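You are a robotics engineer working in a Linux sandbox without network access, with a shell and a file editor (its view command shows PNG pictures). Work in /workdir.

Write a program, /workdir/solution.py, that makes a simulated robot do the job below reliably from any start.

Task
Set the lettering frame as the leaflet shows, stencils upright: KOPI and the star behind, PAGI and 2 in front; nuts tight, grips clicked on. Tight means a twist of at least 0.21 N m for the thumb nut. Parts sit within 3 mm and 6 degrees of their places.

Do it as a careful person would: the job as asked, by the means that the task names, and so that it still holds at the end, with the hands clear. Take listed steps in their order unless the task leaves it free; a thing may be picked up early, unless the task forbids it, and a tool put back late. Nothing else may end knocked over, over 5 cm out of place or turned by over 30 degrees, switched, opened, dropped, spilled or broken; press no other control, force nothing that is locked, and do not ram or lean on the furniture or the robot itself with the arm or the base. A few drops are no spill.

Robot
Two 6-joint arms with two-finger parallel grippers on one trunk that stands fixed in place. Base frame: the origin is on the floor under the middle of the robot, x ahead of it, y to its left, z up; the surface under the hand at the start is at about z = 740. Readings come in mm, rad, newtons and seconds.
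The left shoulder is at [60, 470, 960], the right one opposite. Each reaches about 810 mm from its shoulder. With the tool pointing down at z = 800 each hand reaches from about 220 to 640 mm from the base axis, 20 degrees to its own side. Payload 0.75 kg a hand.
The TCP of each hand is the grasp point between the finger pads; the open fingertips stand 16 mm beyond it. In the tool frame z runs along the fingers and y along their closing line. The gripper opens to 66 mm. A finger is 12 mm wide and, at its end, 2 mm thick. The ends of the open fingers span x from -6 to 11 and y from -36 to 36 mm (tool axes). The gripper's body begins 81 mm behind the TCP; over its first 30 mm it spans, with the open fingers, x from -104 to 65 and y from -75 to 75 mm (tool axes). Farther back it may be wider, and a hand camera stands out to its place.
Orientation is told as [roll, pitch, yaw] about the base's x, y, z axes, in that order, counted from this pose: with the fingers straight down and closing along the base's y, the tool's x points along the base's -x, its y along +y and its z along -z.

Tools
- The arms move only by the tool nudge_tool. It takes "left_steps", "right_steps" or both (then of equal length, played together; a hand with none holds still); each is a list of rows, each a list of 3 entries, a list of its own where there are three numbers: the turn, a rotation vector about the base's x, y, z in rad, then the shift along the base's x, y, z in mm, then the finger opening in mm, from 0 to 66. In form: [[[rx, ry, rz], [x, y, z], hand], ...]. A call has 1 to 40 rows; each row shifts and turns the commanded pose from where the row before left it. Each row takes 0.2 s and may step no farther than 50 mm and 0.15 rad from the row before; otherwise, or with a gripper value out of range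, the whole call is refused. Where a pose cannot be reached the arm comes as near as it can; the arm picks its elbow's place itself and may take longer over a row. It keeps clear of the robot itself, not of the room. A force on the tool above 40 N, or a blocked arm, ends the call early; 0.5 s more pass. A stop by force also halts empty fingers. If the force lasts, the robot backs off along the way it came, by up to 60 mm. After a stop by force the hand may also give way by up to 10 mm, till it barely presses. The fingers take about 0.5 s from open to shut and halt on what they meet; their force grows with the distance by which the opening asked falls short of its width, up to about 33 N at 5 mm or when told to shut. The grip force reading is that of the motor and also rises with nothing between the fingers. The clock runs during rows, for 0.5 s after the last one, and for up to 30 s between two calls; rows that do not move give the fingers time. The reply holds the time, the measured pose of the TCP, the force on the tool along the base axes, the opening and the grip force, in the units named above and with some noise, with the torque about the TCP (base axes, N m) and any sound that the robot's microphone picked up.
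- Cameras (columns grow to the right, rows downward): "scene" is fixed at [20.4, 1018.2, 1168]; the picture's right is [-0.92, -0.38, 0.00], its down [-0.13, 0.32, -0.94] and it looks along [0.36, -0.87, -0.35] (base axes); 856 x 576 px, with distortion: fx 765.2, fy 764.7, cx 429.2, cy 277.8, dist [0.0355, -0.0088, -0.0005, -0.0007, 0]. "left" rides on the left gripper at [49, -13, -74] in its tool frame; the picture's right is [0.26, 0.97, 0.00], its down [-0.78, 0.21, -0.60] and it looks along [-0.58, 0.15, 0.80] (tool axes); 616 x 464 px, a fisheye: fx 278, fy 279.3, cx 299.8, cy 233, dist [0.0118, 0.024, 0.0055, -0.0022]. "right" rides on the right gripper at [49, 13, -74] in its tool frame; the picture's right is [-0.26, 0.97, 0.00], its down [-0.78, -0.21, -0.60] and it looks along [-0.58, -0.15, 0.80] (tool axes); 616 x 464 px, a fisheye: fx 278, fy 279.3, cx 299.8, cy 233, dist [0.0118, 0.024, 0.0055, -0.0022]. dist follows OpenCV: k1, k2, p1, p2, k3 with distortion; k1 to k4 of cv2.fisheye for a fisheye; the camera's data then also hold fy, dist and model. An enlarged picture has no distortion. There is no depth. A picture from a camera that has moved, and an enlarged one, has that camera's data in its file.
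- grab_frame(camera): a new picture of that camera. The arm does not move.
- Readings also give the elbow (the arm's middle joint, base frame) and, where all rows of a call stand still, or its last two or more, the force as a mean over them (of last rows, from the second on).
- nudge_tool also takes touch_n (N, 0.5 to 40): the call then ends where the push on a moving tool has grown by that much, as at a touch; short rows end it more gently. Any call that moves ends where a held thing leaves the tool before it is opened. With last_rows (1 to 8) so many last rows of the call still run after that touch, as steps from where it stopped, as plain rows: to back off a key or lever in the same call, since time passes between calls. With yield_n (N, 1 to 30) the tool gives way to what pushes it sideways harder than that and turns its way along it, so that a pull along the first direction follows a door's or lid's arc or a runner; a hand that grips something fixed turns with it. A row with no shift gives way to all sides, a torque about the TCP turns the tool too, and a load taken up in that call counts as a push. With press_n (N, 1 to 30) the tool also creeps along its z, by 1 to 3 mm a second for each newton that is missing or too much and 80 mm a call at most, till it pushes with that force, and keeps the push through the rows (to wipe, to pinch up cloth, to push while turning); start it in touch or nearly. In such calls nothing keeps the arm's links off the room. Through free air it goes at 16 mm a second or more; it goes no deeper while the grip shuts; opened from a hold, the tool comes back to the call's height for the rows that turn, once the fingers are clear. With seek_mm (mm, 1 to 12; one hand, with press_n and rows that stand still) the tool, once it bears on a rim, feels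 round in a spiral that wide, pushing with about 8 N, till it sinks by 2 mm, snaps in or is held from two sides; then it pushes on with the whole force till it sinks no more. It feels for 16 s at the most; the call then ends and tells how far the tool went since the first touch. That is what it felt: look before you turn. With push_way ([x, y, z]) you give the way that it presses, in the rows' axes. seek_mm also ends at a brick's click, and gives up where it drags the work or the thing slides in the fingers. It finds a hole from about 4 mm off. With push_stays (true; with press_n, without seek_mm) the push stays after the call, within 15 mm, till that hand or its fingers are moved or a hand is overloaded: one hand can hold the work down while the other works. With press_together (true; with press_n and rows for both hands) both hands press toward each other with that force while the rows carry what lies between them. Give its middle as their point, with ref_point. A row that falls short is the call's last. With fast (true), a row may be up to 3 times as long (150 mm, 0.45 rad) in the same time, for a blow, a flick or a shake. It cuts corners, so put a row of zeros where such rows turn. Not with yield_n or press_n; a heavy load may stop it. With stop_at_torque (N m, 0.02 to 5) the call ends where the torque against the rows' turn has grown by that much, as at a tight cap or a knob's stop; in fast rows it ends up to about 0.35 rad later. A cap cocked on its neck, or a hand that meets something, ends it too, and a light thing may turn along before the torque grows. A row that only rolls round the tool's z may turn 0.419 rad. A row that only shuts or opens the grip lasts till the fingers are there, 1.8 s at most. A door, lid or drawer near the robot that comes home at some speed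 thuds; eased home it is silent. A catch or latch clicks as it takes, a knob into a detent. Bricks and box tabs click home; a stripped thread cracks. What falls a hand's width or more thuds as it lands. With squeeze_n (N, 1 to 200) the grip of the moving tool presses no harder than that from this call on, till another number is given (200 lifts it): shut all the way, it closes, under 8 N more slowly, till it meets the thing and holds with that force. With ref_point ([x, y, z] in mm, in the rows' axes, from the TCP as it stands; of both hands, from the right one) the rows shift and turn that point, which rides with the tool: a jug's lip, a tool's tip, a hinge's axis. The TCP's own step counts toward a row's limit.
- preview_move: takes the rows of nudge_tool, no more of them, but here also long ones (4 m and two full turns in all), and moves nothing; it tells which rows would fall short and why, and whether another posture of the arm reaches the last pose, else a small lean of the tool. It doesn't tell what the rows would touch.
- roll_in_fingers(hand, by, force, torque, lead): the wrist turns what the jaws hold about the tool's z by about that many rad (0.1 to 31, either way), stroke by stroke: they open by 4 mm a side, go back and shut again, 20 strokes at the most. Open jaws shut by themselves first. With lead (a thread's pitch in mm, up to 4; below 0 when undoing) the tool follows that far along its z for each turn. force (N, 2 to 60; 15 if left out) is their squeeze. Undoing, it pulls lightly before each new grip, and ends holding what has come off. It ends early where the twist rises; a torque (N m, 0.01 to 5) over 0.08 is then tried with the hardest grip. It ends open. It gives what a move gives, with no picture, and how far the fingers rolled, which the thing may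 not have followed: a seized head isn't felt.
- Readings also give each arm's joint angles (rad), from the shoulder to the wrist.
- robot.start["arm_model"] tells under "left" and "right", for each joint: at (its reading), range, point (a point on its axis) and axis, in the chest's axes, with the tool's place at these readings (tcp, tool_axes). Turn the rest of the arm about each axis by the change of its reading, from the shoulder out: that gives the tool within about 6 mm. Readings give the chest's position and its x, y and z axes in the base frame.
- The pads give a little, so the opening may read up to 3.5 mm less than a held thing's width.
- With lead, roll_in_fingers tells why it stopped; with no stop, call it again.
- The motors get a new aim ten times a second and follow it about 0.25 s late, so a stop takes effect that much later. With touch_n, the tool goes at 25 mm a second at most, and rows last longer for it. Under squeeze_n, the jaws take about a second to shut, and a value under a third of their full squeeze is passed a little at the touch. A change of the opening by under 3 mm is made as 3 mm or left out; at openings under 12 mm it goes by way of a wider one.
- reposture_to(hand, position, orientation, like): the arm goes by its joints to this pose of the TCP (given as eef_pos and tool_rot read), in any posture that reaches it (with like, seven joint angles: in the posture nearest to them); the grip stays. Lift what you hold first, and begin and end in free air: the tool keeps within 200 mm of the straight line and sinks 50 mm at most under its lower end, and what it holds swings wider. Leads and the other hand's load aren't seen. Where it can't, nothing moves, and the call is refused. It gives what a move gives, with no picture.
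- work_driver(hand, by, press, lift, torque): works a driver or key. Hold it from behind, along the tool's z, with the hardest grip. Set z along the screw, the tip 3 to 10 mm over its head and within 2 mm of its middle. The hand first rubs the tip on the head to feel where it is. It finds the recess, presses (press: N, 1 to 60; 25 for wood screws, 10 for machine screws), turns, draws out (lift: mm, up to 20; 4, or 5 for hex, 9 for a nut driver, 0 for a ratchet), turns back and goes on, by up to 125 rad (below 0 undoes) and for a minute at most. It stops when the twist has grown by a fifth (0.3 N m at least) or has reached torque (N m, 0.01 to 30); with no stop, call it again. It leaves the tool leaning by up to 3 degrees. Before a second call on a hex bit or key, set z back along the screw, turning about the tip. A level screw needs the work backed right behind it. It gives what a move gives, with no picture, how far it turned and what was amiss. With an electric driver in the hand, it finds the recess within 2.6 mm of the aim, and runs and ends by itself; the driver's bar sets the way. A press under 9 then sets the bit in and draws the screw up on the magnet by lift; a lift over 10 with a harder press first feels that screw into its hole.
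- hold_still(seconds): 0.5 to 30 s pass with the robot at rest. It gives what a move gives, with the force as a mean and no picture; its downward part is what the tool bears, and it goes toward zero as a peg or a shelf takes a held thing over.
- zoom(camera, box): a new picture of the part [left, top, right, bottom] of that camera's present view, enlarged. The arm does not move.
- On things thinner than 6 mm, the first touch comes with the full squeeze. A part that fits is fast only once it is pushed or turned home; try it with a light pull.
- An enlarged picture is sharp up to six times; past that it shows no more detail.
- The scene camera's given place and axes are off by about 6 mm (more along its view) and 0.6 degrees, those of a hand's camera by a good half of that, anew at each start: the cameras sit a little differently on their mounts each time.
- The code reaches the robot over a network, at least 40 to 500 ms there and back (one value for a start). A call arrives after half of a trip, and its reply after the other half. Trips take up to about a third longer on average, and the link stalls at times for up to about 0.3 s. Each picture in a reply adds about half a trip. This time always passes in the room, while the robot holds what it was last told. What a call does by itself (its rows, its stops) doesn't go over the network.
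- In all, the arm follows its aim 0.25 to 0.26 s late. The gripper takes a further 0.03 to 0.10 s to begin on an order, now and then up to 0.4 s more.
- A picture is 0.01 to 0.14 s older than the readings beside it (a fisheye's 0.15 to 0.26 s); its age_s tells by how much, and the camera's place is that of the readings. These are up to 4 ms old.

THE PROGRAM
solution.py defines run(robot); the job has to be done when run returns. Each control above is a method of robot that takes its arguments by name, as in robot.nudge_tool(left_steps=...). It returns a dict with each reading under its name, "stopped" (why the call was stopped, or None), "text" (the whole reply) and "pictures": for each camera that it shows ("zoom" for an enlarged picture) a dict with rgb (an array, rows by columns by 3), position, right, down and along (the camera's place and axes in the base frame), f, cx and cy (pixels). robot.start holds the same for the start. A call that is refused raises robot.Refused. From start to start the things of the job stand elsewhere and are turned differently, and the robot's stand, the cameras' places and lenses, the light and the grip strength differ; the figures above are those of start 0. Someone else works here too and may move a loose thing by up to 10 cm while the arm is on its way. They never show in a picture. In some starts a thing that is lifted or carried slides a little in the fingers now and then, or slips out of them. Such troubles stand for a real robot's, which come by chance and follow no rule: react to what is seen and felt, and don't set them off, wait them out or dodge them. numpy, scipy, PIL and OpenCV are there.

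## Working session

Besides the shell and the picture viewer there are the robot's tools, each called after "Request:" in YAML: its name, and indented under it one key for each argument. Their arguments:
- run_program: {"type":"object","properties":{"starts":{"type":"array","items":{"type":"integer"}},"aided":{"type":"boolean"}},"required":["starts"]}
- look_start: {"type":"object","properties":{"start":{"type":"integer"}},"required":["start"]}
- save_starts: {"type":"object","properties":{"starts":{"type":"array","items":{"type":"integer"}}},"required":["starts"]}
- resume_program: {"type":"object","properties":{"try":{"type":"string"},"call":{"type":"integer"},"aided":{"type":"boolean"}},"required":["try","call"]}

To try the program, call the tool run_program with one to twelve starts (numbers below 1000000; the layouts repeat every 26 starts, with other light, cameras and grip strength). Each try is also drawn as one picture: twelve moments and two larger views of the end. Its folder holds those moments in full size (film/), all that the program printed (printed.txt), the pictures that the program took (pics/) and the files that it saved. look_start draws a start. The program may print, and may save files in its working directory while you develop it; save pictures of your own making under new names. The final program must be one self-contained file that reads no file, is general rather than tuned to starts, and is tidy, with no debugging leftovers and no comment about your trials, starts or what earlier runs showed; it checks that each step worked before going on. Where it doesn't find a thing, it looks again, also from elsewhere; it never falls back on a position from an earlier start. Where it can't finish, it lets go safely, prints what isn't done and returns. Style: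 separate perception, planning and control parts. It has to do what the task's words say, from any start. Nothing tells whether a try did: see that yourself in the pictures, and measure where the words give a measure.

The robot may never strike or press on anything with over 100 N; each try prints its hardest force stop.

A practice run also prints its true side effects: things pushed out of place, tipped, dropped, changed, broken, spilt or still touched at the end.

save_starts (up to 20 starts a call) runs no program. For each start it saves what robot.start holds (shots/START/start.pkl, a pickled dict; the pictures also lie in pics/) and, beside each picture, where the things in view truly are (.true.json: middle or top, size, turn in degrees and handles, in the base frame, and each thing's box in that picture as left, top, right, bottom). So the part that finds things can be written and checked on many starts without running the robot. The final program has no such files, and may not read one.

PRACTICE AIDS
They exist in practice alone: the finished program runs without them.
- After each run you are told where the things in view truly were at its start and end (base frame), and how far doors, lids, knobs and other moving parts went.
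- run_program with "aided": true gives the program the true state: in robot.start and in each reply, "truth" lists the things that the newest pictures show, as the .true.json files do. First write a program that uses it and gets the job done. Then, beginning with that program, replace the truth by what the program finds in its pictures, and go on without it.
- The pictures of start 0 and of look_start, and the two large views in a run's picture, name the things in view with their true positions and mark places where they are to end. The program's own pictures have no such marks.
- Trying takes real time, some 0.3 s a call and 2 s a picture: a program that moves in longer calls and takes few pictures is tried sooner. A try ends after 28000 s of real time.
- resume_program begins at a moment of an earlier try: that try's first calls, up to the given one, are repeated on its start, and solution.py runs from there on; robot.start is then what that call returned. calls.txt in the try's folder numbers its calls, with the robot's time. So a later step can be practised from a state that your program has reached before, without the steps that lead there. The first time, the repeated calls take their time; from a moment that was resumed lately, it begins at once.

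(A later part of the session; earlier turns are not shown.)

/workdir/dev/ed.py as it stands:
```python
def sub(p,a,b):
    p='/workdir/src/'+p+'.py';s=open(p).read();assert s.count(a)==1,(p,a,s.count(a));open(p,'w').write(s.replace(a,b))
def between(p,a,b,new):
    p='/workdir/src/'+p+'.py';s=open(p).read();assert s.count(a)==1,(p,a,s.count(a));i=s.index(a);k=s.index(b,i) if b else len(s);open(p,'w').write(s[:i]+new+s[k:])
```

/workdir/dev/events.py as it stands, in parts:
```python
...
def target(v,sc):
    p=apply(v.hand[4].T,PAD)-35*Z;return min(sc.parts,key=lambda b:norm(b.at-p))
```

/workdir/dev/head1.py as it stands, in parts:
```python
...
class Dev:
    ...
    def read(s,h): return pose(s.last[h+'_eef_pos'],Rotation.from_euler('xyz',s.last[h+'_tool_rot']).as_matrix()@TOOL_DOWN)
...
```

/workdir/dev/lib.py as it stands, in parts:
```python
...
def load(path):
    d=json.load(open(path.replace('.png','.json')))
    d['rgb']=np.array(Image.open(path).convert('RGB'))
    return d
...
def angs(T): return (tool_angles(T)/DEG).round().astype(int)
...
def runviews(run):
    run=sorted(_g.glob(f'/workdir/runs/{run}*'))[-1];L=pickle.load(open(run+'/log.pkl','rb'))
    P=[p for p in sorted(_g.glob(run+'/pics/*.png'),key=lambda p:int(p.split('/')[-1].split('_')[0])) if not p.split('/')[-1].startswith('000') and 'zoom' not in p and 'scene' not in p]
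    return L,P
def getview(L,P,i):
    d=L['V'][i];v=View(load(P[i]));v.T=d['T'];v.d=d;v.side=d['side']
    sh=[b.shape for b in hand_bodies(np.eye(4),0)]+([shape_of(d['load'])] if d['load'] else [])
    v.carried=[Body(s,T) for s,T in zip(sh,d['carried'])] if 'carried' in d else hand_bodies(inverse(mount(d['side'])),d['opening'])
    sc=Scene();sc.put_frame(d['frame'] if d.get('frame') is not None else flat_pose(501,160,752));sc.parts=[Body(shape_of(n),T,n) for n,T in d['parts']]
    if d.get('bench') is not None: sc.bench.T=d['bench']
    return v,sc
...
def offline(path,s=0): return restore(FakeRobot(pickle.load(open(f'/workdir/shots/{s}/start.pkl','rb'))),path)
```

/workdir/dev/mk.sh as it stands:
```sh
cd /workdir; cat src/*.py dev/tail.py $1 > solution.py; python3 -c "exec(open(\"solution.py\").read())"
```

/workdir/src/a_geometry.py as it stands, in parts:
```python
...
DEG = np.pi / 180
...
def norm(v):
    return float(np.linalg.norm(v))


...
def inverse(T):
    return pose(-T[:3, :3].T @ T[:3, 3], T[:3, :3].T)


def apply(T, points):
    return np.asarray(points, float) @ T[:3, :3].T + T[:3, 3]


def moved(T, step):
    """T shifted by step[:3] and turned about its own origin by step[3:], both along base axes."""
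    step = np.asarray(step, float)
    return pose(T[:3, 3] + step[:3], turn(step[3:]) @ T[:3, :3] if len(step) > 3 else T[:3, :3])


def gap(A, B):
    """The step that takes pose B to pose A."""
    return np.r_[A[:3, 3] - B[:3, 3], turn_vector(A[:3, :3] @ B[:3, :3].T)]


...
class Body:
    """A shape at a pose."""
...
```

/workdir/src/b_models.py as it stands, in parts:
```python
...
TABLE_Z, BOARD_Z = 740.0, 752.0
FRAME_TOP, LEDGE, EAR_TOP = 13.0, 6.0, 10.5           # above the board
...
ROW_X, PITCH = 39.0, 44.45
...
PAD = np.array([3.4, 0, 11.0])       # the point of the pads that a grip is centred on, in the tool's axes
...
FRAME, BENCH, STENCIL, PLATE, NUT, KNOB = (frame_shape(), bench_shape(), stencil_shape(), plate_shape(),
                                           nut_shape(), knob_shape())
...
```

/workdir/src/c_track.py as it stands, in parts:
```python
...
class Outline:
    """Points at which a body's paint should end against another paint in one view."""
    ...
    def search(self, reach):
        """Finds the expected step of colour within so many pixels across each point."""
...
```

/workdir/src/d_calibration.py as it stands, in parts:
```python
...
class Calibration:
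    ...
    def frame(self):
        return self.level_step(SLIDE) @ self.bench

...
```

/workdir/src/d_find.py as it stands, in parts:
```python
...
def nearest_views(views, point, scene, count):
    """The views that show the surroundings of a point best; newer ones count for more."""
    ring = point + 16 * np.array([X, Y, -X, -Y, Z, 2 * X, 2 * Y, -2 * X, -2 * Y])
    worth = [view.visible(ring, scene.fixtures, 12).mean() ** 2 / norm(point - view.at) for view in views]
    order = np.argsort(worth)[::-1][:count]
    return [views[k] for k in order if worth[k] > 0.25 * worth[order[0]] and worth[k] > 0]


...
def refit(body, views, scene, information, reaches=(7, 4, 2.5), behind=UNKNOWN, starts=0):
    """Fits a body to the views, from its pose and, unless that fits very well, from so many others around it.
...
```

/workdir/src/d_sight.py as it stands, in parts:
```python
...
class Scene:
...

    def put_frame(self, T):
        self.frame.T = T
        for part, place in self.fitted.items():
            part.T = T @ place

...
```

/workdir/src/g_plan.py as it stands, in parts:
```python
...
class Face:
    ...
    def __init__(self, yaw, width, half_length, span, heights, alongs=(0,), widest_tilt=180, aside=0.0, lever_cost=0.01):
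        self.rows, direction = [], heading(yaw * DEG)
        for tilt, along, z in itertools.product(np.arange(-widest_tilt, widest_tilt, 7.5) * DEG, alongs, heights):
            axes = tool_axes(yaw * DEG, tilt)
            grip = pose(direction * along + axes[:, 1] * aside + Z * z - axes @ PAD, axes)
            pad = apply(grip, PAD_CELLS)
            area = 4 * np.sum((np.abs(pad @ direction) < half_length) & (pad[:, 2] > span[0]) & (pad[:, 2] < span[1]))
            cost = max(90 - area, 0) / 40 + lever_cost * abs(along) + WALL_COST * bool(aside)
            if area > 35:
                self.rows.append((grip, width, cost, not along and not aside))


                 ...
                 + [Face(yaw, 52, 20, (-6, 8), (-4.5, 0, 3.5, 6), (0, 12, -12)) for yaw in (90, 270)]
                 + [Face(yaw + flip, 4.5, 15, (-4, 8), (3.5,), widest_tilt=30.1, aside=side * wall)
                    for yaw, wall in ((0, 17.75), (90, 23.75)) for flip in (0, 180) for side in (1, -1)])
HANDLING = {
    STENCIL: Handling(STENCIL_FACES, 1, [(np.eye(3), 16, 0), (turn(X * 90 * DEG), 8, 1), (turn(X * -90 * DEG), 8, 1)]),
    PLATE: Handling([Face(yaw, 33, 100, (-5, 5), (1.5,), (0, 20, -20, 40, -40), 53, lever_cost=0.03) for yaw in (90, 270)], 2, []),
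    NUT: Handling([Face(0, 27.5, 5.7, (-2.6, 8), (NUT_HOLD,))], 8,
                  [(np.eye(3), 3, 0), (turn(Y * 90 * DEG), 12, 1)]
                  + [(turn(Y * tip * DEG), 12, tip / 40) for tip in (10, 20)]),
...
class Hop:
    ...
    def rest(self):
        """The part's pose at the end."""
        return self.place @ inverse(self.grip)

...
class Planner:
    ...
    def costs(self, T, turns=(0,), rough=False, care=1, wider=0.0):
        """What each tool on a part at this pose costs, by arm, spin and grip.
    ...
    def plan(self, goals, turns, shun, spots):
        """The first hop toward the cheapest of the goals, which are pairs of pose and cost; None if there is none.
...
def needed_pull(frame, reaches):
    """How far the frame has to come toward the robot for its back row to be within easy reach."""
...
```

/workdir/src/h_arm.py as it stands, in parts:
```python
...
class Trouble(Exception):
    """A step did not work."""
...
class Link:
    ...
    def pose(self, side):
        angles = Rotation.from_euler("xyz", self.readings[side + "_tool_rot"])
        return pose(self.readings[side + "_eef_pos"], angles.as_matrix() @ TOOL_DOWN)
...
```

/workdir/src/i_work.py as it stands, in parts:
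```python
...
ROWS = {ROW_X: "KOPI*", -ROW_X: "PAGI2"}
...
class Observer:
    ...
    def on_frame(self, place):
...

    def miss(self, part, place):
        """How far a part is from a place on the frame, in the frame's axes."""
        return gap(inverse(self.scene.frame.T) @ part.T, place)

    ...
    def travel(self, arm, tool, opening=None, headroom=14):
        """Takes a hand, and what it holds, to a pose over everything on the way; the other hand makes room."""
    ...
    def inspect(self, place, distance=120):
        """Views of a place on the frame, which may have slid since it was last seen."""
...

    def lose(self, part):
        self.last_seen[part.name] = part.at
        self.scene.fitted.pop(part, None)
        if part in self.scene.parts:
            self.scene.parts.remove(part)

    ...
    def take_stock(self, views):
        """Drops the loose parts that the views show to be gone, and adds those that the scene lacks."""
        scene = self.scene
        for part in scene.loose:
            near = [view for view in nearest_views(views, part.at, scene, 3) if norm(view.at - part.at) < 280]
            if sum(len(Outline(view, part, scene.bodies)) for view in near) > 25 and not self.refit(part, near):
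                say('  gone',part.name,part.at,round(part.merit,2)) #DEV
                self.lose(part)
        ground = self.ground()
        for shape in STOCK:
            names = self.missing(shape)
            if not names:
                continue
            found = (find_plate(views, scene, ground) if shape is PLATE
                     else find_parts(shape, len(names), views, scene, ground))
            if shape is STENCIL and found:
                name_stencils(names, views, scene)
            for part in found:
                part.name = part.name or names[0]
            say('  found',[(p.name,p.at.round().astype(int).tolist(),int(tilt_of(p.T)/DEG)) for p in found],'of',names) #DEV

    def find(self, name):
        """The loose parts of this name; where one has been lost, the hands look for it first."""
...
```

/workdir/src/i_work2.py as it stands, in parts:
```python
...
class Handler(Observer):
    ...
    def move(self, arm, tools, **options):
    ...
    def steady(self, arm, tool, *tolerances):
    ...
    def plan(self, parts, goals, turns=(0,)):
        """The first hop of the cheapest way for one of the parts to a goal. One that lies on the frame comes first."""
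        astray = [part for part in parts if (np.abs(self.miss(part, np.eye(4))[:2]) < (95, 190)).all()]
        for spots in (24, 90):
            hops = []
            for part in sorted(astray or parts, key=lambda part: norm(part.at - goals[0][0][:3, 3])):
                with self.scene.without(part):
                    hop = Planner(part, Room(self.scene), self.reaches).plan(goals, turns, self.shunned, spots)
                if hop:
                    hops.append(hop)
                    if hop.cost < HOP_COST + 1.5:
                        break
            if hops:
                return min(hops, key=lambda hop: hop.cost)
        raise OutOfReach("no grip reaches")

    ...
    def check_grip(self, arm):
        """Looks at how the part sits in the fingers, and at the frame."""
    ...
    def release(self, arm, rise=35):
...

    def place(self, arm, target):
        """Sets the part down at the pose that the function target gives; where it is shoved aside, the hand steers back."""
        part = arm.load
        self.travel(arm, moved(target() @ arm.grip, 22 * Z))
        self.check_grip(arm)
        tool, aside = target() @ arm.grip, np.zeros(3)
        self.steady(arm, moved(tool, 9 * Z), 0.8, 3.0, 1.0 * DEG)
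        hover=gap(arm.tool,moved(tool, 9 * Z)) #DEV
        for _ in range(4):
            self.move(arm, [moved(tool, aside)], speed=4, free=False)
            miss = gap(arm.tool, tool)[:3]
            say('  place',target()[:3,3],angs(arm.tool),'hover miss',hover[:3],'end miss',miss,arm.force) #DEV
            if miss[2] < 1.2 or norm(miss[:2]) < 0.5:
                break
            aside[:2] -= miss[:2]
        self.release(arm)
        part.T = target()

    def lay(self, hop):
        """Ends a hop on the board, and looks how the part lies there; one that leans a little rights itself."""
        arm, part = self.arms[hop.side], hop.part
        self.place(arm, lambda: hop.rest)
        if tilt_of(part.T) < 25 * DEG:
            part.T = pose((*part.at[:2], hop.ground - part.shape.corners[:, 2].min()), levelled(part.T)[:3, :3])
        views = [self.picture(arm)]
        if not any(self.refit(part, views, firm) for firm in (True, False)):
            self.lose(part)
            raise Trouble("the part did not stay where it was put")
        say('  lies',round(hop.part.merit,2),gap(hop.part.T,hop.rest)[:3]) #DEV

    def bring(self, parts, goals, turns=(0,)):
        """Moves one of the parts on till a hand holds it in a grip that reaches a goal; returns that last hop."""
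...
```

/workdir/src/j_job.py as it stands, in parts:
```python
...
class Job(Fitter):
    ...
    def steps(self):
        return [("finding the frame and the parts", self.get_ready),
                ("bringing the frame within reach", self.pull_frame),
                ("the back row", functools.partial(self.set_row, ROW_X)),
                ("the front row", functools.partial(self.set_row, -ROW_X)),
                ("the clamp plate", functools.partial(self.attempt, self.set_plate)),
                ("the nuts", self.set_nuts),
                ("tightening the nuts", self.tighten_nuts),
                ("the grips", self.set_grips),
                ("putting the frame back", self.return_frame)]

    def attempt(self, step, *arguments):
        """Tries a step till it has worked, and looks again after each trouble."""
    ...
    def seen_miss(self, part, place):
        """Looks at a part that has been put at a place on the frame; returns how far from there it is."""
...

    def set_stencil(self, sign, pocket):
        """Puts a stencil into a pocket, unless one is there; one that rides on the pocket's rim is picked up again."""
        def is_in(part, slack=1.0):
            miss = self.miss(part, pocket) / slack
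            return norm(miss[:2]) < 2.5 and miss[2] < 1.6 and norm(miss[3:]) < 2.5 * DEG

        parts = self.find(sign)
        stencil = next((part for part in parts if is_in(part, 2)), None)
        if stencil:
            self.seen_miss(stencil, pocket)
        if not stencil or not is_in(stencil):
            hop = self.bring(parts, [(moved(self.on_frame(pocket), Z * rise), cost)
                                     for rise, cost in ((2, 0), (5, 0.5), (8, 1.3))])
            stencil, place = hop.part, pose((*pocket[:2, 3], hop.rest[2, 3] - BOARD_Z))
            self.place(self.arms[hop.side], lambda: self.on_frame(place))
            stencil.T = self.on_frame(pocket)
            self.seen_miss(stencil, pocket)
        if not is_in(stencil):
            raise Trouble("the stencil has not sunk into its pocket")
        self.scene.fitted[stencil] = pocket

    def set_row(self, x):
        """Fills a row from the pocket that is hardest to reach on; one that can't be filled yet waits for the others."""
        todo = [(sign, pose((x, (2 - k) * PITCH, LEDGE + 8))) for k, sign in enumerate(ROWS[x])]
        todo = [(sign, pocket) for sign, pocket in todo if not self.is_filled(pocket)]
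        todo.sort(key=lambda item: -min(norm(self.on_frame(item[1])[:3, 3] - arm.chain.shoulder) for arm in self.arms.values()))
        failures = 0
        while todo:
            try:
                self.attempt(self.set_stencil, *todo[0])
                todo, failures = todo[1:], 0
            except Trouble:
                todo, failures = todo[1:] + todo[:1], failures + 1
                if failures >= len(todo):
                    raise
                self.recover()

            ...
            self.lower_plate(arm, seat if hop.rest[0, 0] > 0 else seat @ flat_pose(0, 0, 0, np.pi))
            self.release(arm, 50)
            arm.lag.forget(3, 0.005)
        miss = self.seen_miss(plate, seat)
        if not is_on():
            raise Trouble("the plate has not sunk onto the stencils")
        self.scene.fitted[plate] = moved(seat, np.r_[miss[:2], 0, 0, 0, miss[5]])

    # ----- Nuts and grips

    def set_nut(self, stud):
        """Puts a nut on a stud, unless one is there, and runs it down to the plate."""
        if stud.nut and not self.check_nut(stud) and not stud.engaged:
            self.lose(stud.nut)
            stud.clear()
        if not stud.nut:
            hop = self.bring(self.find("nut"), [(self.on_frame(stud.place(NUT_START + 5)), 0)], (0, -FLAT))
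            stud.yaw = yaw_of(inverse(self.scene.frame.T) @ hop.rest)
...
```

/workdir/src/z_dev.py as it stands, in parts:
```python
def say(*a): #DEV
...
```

```bash
cd /workdir; python3 - <<'E'
exec(open('dev/ed.py').read())
sub('g_plan',"""        for tilt, along, z in itertools.product(np.arange(-widest_tilt, widest_tilt, 7.5) * DEG, alongs, heights):
""","""        tilts = [tilt * DEG for tilt in np.arange(-180, 180, 7.5) if abs(tilt) <= widest_tilt]
        for tilt, along, z in itertools.product(tilts, alongs, heights):
""")
sub('g_plan',"widest_tilt=30.1","widest_tilt=30")
between('i_work2',"    def place(self, arm, target):","    def lay(self",'''    def place(self, arm, target, slack):
        """Sets the part down at the pose that the function target gives.

        The hand steers back where it is held up, or ends farther aside than the slack.
        """
        part = arm.load
        self.travel(arm, moved(target() @ arm.grip, 22 * Z))
        self.check_grip(arm)
        tool, aside = target() @ arm.grip, np.zeros(3)
        self.steady(arm, moved(tool, 9 * Z), 0.8, 3.0, 1.0 * DEG)
        hover=gap(arm.tool,moved(tool, 9 * Z)) #DEV
        for _ in range(5):
            self.move(arm, [moved(tool, aside)], speed=4, free=False)
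            miss = gap(arm.tool, tool)[:3]
            say('  place',target()[:3,3],angs(arm.tool),'hover miss',hover[:3],'end miss',miss,arm.force) #DEV
            if norm(miss[:2]) < (slack if miss[2] < 1.2 else 0.5):
                break
            aside[:2] -= 0.6 * miss[:2]
        self.release(arm)
        part.T = target()

''')
sub('i_work2',"self.place(arm, lambda: hop.rest)","self.place(arm, lambda: hop.rest, 6)")
sub('j_job',"self.place(self.arms[hop.side], lambda: self.on_frame(place))","self.place(self.arms[hop.side], lambda: self.on_frame(place), 1.5)")
E
grep -h -B12 "seated [KOPIAG2*] " runs/03[3-8]*/said.txt | python3 -c "
import sys,re
import numpy as np
last=[];R=[]
for l in sys.stdin:
    if l.startswith('pick'): last=[]
    m=re.search(r'place \[(.*?)\].*end miss \[(.*?)\]',l)
    if m: last.append((float(m[1].split()[2]),[float(x) for x in m[2].split()]))
    m=re.search(r'seated . \S+ \[(.*?)\] \[(.*?)\]',l)
    if m and last:
        s=[float(x) for x in m[1].split()];a=[float(x) for x in m[2].split()]
        R.append((last[-1][0],len(last),np.hypot(*last[-1][1][:2]),last[-1][1][2],np.hypot(*s[:2]),s[2],np.linalg.norm(a)));last=[]
R=np.array(R);np.set_printoptions(precision=1,suppress=True)
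print(len(R),np.unique(R[:,0],return_counts=True),np.bincount(R[:,1].astype(int)),(R[:,2]>1.5).sum())
print(R[(R[:,2]>1.5)|(R[:,6]>3.5)|(R[:,5]>2.5)])
"
```

```text
143 (array([768., 771., 774.]), array([131,   9,   3])) [ 0 77 49 11  6] 9
[[768.    4.    2.6   2.8   0.8   0.4   0.5]
 [771.    2.    1.1   0.4   3.7   2.7   0.2]
 [768.    1.    1.7   0.4   0.6   1.    0.3]
 [768.    4.    0.7   2.7   1.6   2.1   4.5]
 [768.    1.    0.4   2.8   0.7   1.3   5.2]
 [768.    2.    0.3   2.    0.4   1.6   6. ]
 [768.    2.    1.5  -2.1   0.9   0.    0.7]
 [768.    4.    1.7  -1.4   0.8   0.6   0.7]
 [768.    1.    0.5   1.1   0.1  -0.2   3.5]
 [768.    2.    1.5  -1.6   0.9  -1.1   0.9]
 [768.    2.    1.6  -0.6   1.2   0.5   0.5]
 [768.    1.    1.4   1.    0.5  -0.5   7.4]
 [771.    1.    2.4   0.6   2.9  -0.1   7.6]
 [768.    2.    0.4   1.5   0.8   0.6   5.8]
 [768.    2.    0.6  -0.2   3.1   3.5   1.2]
 [774.    2.    2.6  -3.    3.8   0.    6.5]
 [768.    2.    1.6  -1.1   1.1  -0.7   1.2]]
```

```bash
cd /workdir; python3 - <<'E'
exec(open('dev/ed.py').read())
sub('i_work2',"aside[:2] -= 0.6 * miss[:2]","aside[:2] -= 0.75 * miss[:2]")
between('i_work',"    def put_frame(self, T):","    def miss(",'''    def lying_on_frame(self, parts):
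        return [part for part in parts if (np.abs(self.miss(part, np.eye(4))[:2]) < (92, 155)).all()]

    def put_frame(self, T):
        """The frame has been slid to about this pose, with all that lies on it."""
        self.calibration.put_frame(T, 3, 1.5 * DEG)
        for part in self.lying_on_frame(self.scene.loose):
            part.T = self.calibration.frame @ inverse(self.scene.frame.T) @ part.T
        self.scene.put_frame(self.calibration.frame)

''')
sub('i_work2',"""        astray = [part for part in parts if (np.abs(self.miss(part, np.eye(4))[:2]) < (95, 190)).all()]
""","""        parts = self.lying_on_frame(parts) or parts
""")
sub('i_work2',"sorted(astray or parts,","sorted(parts,")
between('j_job',"    def set_stencil(self, sign, pocket):","    def set_row(",'''    def is_in(self, stencil, pocket, slack=1.0):
        miss = self.miss(stencil, pocket) / slack
        return norm(miss[:2]) < 2.5 and miss[2] < 1.6 and norm(miss[3:]) < 2.5 * DEG

    def set_stencil(self, sign, pocket):
        """Puts a stencil into a pocket, unless one is there; one that rides on the pocket's rim is picked up again."""
        parts = self.find(sign)
        stencil = next((part for part in parts if self.is_in(part, pocket, 2)), None)
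        if stencil:
            self.seen_miss(stencil, pocket)
        if not stencil or not self.is_in(stencil, pocket):
            hop = self.bring(parts, [(moved(self.on_frame(pocket), Z * rise), cost)
                                     for rise, cost in ((2, 0), (5, 0.5), (8, 1.3))])
            stencil, place = hop.part, pose((*pocket[:2, 3], hop.rest[2, 3] - BOARD_Z))
            self.place(self.arms[hop.side], lambda: self.on_frame(place), 1.5)
            stencil.T = self.on_frame(pocket)
            self.seen_miss(stencil, pocket)
        if not self.is_in(stencil, pocket):
            raise Trouble("the stencil has not sunk into its pocket")
        self.scene.fitted[stencil] = pocket

    def review_stencils(self):
        """Looks over both rows; a stencil that does not seem to be in its pocket any more counts as loose again."""
        views = [view for y in (PITCH, -PITCH) for view in self.inspect(pose((ROW_X / 2, y, FRAME_TOP)), 170)]
        for stencil, pocket in list(self.scene.fitted.items()):
            near = nearest_views(views, stencil.at, self.scene, 2)
            say('  review',stencil.name,[len(Outline(v,stencil,self.scene.bodies)) for v in near]) #DEV
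            if self.is_shown(stencil, near) and not (self.refit(stencil, near, False) and self.is_in(stencil, pocket, 2)):
                del self.scene.fitted[stencil]
            say('     ',round(stencil.merit,2),self.miss(stencil,pocket)*[1,1,1,57,57,57],stencil in self.scene.fitted) #DEV

''')
sub('i_work',"""            if sum(len(Outline(view, part, scene.bodies)) for view in near) > 25 and not self.refit(part, near):
""","""            if self.is_shown(part, near) and not self.refit(part, near):
""")
sub('i_work',"""    def lose(self, part):
""","""    def is_shown(self, part, views):
        \"\"\"Whether the views would show enough of a part to tell if it is there.\"\"\"
        return sum(len(Outline(view, part, self.scene.bodies)) for view in views) > 25

    def lose(self, part):
""")
sub('j_job',"""("the clamp plate", functools.partial(self.attempt, self.set_plate)),""","""("the clamp plate", self.clamp_stencils),""")
sub('j_job',"""    # ----- Nuts and grips
""","""    def clamp_stencils(self):
        \"\"\"Puts the plate on, once it is certain that all stencils are still in their pockets.\"\"\"
        self.attempt(self.review_stencils)
        for x in ROWS:
            self.set_row(x)
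        self.attempt(self.set_plate)

    # ----- Nuts and grips
""")
E
cat > dev/t18.py <<'E'
exec(open('/workdir/dev/lib.py').read())
L,P=runviews('038_start17')
j=offline('runs/038_start17/s2.ckpt',17)
print('pull',needed_pull(j.origin,j.reaches))
for i in (25,58,90,114):
    v,sc=getview(L,P,i);j.scene.parts=sc.parts;j.scene.frame.T=sc.frame.T
    p=[q for q in sc.parts if q.name=='*'][0] if i!=90 else None
    if p is None: continue
    pocket=pose((ROW_X,-2*PITCH,14));print(i,j.miss(p,pocket)*[1,1,1,57,57,57])
    if i==114: p.T=j.on_frame(moved(pocket,[-4.5,0,.5,0,14*DEG,0]))
    goals=[(moved(j.on_frame(pocket),Z*r),c) for r,c in ((2,0),(5,.5),(8,1.3))];t0=time.process_time()
    try: h=j.plan([p],goals);print(h.side,h.width,angs(h.pick),apply(h.grip,PAD),h.cost,h.last,time.process_time()-t0)
    except Trouble as e: print(e)
E
python3 dev/t18.py
```

```text
pull 25
25 [0.44 0.25 0.   0.   0.   0.03]
right 52.0 [85 30  0] [0. 0. 6.] 8.27676261438085 True 0.78992689
58 [-2.82  1.05  0.48  0.1   7.97  0.88]
right 4.5 [-94 -30  -8] [-23.75   0.     3.5 ] 10.870317783507213 True 0.8555425090000002
114 [22.85  1.88  0.65  0.04 14.32  1.01]
right 4.5 [-93 -30 -14] [-23.75   0.     3.5 ] 10.331534352234813 True 0.83025539
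```

```bash
cd /workdir; grep -E " 32[4-9]\.[0-9]" runs/038_start17/calls.txt; cat > dev/exp17.py <<'E'
RESUME='/workdir/runs/038_start17/s2.ckpt'
def main(j):
    L=pickle.load(open('/workdir/runs/038_start17/log.pkl','rb'));d=L['V'][58]
    for side,arm in j.arms.items():
        a=[a for a in L['A'] if a['side']==side and a['t']<=d['t']+.01][-1];arm.aim=a['aim'];arm.lag.state=a['state'];arm.lag.way=a['way'];arm.asked=round(a['opening'])
    j.scene.parts=[Body({'nut':NUT,'grip':KNOB,'plate':PLATE}.get(n,STENCIL),T,n) for n,T in d['parts']]
    for k,s in enumerate('KOPI'):
        pocket=pose((ROW_X,(2-k)*PITCH,14));p=[p for p in j.scene.parts if j.is_in(p,pocket,3)][0];j.scene.fitted[p]=pocket
    j.inspect(pose((-40,0,13)),210)
    j.set_row(ROW_X);say('DONE back')
    H=HANDLING[STENCIL];H.costs[H.widths<5]-=7
    j.set_row(-ROW_X);say('DONE front')
    j.review_stencils()
E
sh dev/mk.sh dev/exp17.py
```

```text
210 324.0 s nudge_tool
211 325.1 s nudge_tool
212 326.3 s nudge_tool
213 326.5 s grab_frame
214 328.6 s nudge_tool
```

Request:
resume_program:
  try: "038_start17"
  call: 213

```text
start 17: the program ran to its end; ended at 562 s after 157 calls; force stops 0; side effects: none; picture: runs/043_start17/film.png
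truly, at the start (base frame, mm): letter k stencil middle [513.0, -262.0, 760.0], turned -90.0 degrees; letter o stencil middle [347.0, -334.0, 760.0], turned -90.0 degrees; letter p stencil middle [596.0, -190.0, 760.0], turned -90.0 degrees; letter i stencil middle [430.0, -262.0, 760.0], turned -90.0 degrees; star stencil middle [596.0, -334.0, 760.0], turned -90.0 degrees; letter p stencil middle [347.0, -190.0, 760.0], turned -90.0 degrees; letter a stencil middle [430.0, -334.0, 760.0], turned -90.0 degrees; letter g stencil middle [596.0, -262.0, 760.0], turned -90.0 degrees; letter i stencil middle [525.0, -178.0, 760.0], turned -166.0 degrees; number two stencil middle [347.0, -262.0, 760.0], turned -90.0 degrees; clamp plate middle [471.0, 385.0, 765.0], turned 0.0 degrees; thumb nut middle [308.0, -57.0, 760.0], turned -2.0 degrees; thumb nut middle [296.0, 143.0, 753.0], turned 101.0 degrees; thumb nut middle [314.0, 4.0, 760.0], turned -143.0 degrees; thumb nut middle [357.0, 78.0, 760.0], turned 176.0 degrees; lifting grip middle [353.0, 228.0, 772.0], turned -90.0 degrees
truly, at the end (base frame, mm): letter k stencil middle [541.0, 148.0, 766.0], turned -90.0 degrees; letter o stencil middle [540.0, 104.0, 766.0], turned -90.0 degrees; letter p stencil middle [463.0, 149.0, 766.0], turned -90.0 degrees; letter i stencil middle [540.0, 14.0, 766.0], turned -90.0 degrees; star stencil middle [541.0, -30.0, 766.0], turned -90.0 degrees; letter p stencil middle [540.0, 59.0, 766.0], turned -90.0 degrees; letter a stencil middle [463.0, 104.0, 766.0], turned -90.0 degrees; letter g stencil middle [463.0, 59.0, 766.0], turned -90.0 degrees; letter i stencil middle [462.0, 15.0, 766.0], turned -90.0 degrees; number two stencil middle [462.0, -29.0, 766.0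], turned -90.0 degrees; clamp plate middle [471.0, 385.0, 765.0], turned 0.0 degrees; thumb nut middle [308.0, -57.0, 760.0], turned -2.0 degrees; thumb nut middle [296.0, 143.0, 753.0], turned 102.0 degrees; thumb nut middle [314.0, 4.0, 760.0], turned -143.0 degrees; thumb nut middle [357.0, 78.0, 760.0], turned 176.0 degrees; lifting grip middle [353.0, 228.0, 772.0], turned -90.0 degrees
OK troubles 1 bugs 0 MB 290
```

```bash
cd /workdir; grep -v "sign " runs/043_start17/said.txt | cut -c1-170 | head -120
```

```text
pick * [536.4 -41.  766.5] right 4.5 [-94 -30  -8] skew 0 cost 10.9 last True t 333.9
  seen 0.79 [-0.3 -0.5  0. ] view 1
  miss [-0.1  0.5  0.9] opening 3.4 grip force 33.2
  grip 0.77 [-0.1  0.1  0.6] [ 1.  -0.5 -0.1] view 2 True 0.92 120 [0.6 0.6 1.2]
  place [539.5 -41.8 768. ] [-96 -31   2] hover miss [ 0.6 -0.4  1.1] end miss [3.2 1.8 5. ] [ 0.5 -0.2  1.3]
  place [539.5 -41.8 768. ] [-96 -31   1] hover miss [ 0.6 -0.4  1.1] end miss [-1.2 -0.8 -0.4] [13.9 10.8 -5.3]
  seated * 0.82 [ 0.6 -0.6 -0.1] [-0.2  0.4 -0. ] slide [-0.1  0.1 -0. ] view 3
DONE back
pick I [ 510.8 -189.4  759.7] right 4.5 [-171  -23    0] skew 0 cost 2.0 last True t 357.0
  seen 0.8 [1.  0.9 0.2] view 4
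  miss [-1.  -0.8 -0.3] opening 3.4 grip force 33.0
  grip 0.78 [ 0.  -0.4  0.9] [ 0.9 -0.3  0.5] view 5 True 0.96 93 [-0.4  0.   0.1]
  place [465.1   9.2 768. ] [-95 -23   1] hover miss [-1.   0.  -0.8] end miss [-0.1  1.2  2.4] [-5.7 -6.   3.6]
  place [465.1   9.2 768. ] [-95 -23   1] hover miss [-1.   0.  -0.8] end miss [0.  1.2 2.2] [-3.1 -3.6  9.5]
  place [465.1   9.2 768. ] [-95 -23   1] hover miss [-1.   0.  -0.8] end miss [-0.   1.1  2.1] [3.6 4.6 8.3]
  place [465.1   9.2 768. ] [-95 -23   1] hover miss [-1.   0.  -0.8] end miss [-0.3 -0.4  0.7] [ 5.2  6.6 -0.5]
  seated I 0.73 [-0.  -0.8 -0. ] [-0.1  0.7  0.5] slide [ 0.1  0.3 -0.1] view 6
pick 2 [ 326.5 -257.7  759.8] right 4.5 [-94  -8   0] skew 0 cost 1.7 last True t 393.1
  seen 0.78 [-0.1  0.9 -0.6] view 7
  miss [-0.5  0.  -2. ] opening 3.4 grip force 33.0
  [8] right NOT PLACED 0.54 31 3 [-0.3  0.1  0.4] [0. 0. 0.]
  grip 0.68 [ 1.  -0.1  0.8] [0.5 0.6 0.3] view 8 False 0.54 31 [-0.3  0.1  0.4]
  place [461.4 -34.8 768. ] [-95  -7   1] hover miss [ 0.3 -0.9 -0.5] end miss [0.8 0.7 2.3] [1.5 0.5 2.3]
  place [461.4 -34.8 768. ] [-95  -7   1] hover miss [ 0.3 -0.9 -0.5] end miss [0.8 0.7 2.2] [0.6 0.9 1.6]
  place [461.4 -34.8 768. ] [-95  -7   1] hover miss [ 0.3 -0.9 -0.5] end miss [-0.3  0.5  0.5] [ 6.2  7.2 -2.3]
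  seated 2 0.63 [-0.6  0.2 -0.6] [1.4 0.1 0.2] slide [ 0.6  0.2 -0.2] view 9
pick G [ 574.2 -279.1  759.7] right 4.5 [-95 -23   0] skew 0 cost 2.7 last True t 414.4
  seen 0.85 [-0.4  1.8 -0.3] view 10
  miss [0.1 0.5 1. ] opening 3.4 grip force 32.8
  grip 0.72 [-0.8 -0.1  0.8] [ 0.8 -3.5 -0.1] view 11 True 1.0 87 [-0.3 -0.1 -0.3]
  place [470.   53.7 768. ] [-96 -27   1] hover miss [ 0.9 -0.4 -0.1] end miss [0.3 0.4 4.3] [-3.  -4.1  2.5]
  seated G 0.71 [-0.3 -0.9 -0. ] [ 0.1  0.6 -0.1] slide [ 0.6 -0.2 -0.2] view 12
pick A [ 403.1 -336.3  759.8] right 4.5 [85  0  0] skew 0 cost 3.1 last False t 437.3
  seen 0.76 [-0.2 -0.1 -0.2] view 13
  miss [ 0.7 -0.8 -1.3] opening 3.4 grip force 33.0
  grip 0.63 [-0.6  0.1  0.4] [-0.2  0.9  0.1] view 14 True 0.94 32 [-0.2 -0.1 -0.1]
  place [363. -31. 760.] [68  0  0] hover miss [-0.7 -0.1  0.3] end miss [-0.5 -1.2  0.6] [-0.2 -0.3  4.4]
  lies 0.77 [-0.8 -1.3  0.2]
pick A [362.2 -32.3 760.2] left 4.5 [158  -7   0] skew 0 cost 1.3 last True t 461.1
  seen 0.8 [ 0.2 -0.7 -0.1] view 16
  miss [0.1 0.4 0.7] opening 3.4 grip force 33.4
  grip 0.51 [-0.2 -0.2 -0.5] [ 0.6  0.8 -0. ] view 17 True 0.97 68 [ 0.2  0.2 -0.2]
  place [473.7  97.2 768. ] [175  -7   1] hover miss [ 0.5 -0.9  0.8] end miss [0.7 0.4 2.4] [-1.4 -0.3  5.1]
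  place [473.7  97.2 768. ] [175  -7   1] hover miss [ 0.5 -0.9  0.8] end miss [0.6 0.3 2.4] [-1.9  1.5  5.9]
  place [473.7  97.2 768. ] [175  -7   1] hover miss [ 0.5 -0.9  0.8] end miss [0.5 0.1 2.2] [-1.1  0.   7. ]
  seated A 0.74 [ 0.6 -0.  -0. ] [ 1.3 -2.1  0.7] slide [ 0.1 -0.9 -0.3] view 18
TROUBLE set_stencil the stencil has not sunk into its pocket t 487.7
  seated A 0.82 [ 0.4 -0.3 -0.5] [0.3 0.1 0.1] slide [ 0.3 -0.8 -0.4] view 20
pick P [ 580.3 -207.5  760. ] right 4.5 [175 -15   0] skew 0 cost 3.4 last False t 494.6
  seen 0.68 [ 0.3  0.3 -0.3] view 21
  miss [0.8 0.1 1.5] opening 3.4 grip force 32.9
  grip 0.67 [-0.1  0.   0.2] [-0.8  0.2 -0. ] view 22 True 0.92 61 [-0.2  0.  -0.1]
  place [372.  23. 760.] [-180  -15   -1] hover miss [-0.3 -0.3 -1.1] end miss [1. 1. 2.] [-3.9 -6.1  0.9]
  place [372.  23. 760.] [-180  -15   -1] hover miss [-0.3 -0.3 -1.1] end miss [ 1.  -0.2  0.6] [4.7 6.8 5.6]
  lies 0.71 [ 1.5 -0.7 -0.1]
pick P [373.5  22.3 759.9] left 4.5 [90  0  0] skew 0 cost 1.3 last True t 524.7
  seen 0.87 [-0.1 -1.  -0.3] view 24
  miss [0.7 0.9 0.3] opening 3.4 grip force 33.1
  grip 0.59 [-0.2 -0.3 -0.6] [0.  0.2 0.1] view 25 True 0.96 55 [ 0.1 -0.2 -0. ]
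  place [477.8 141.4 768. ] [85  0  0] hover miss [ 0.5  0.1 -0.8] end miss [ 0.3 -0.1 -0.3] [ 1.3 -0.5  4.5]
  seated P 0.81 [0.3 0.2 0.2] [-0.5 -1.2 -0.3] slide [ 0.2 -0.6 -0.3] view 26
DONE front
  review K [47, 74]
      0.8 [-0.8  0.9 -0.1  0.   0.2  0.1] True
  review O [76, 90]
      0.83 [-0.9  1.3  0.2  0.3  0.2  0. ] True
  review P [77, 82]
      0.81 [-0.5  0.4 -0.  -0.4  0.3  0.2] True
  review I [90]
      0.85 [-1.5  0.3  0.7  0.5  0.5 -0.4] True
  review * [72]
      0.76 [ 0.  -0.3  0.  -0.1  0.1 -0.4] True
  review I [88, 83]
      0.85 [-0.4  0.9  0.5 -0.1  0.6  0.1] True
  review 2 [75, 66]
      0.8 [-0.9  1.4  0.4 -0.1  0.5 -0.5] True
  review G [85, 49]
      0.85 [-0.2  0.6  0.1 -0.1  0.8 -0.5] True
  review A [72]
      0.83 [-0.1  1.   0.2  0.3  0.7 -0.3] True
  review P [29]
      0.81 [ 0.1  1.4 -0.4 -0.1  0.7 -0.2] True
```

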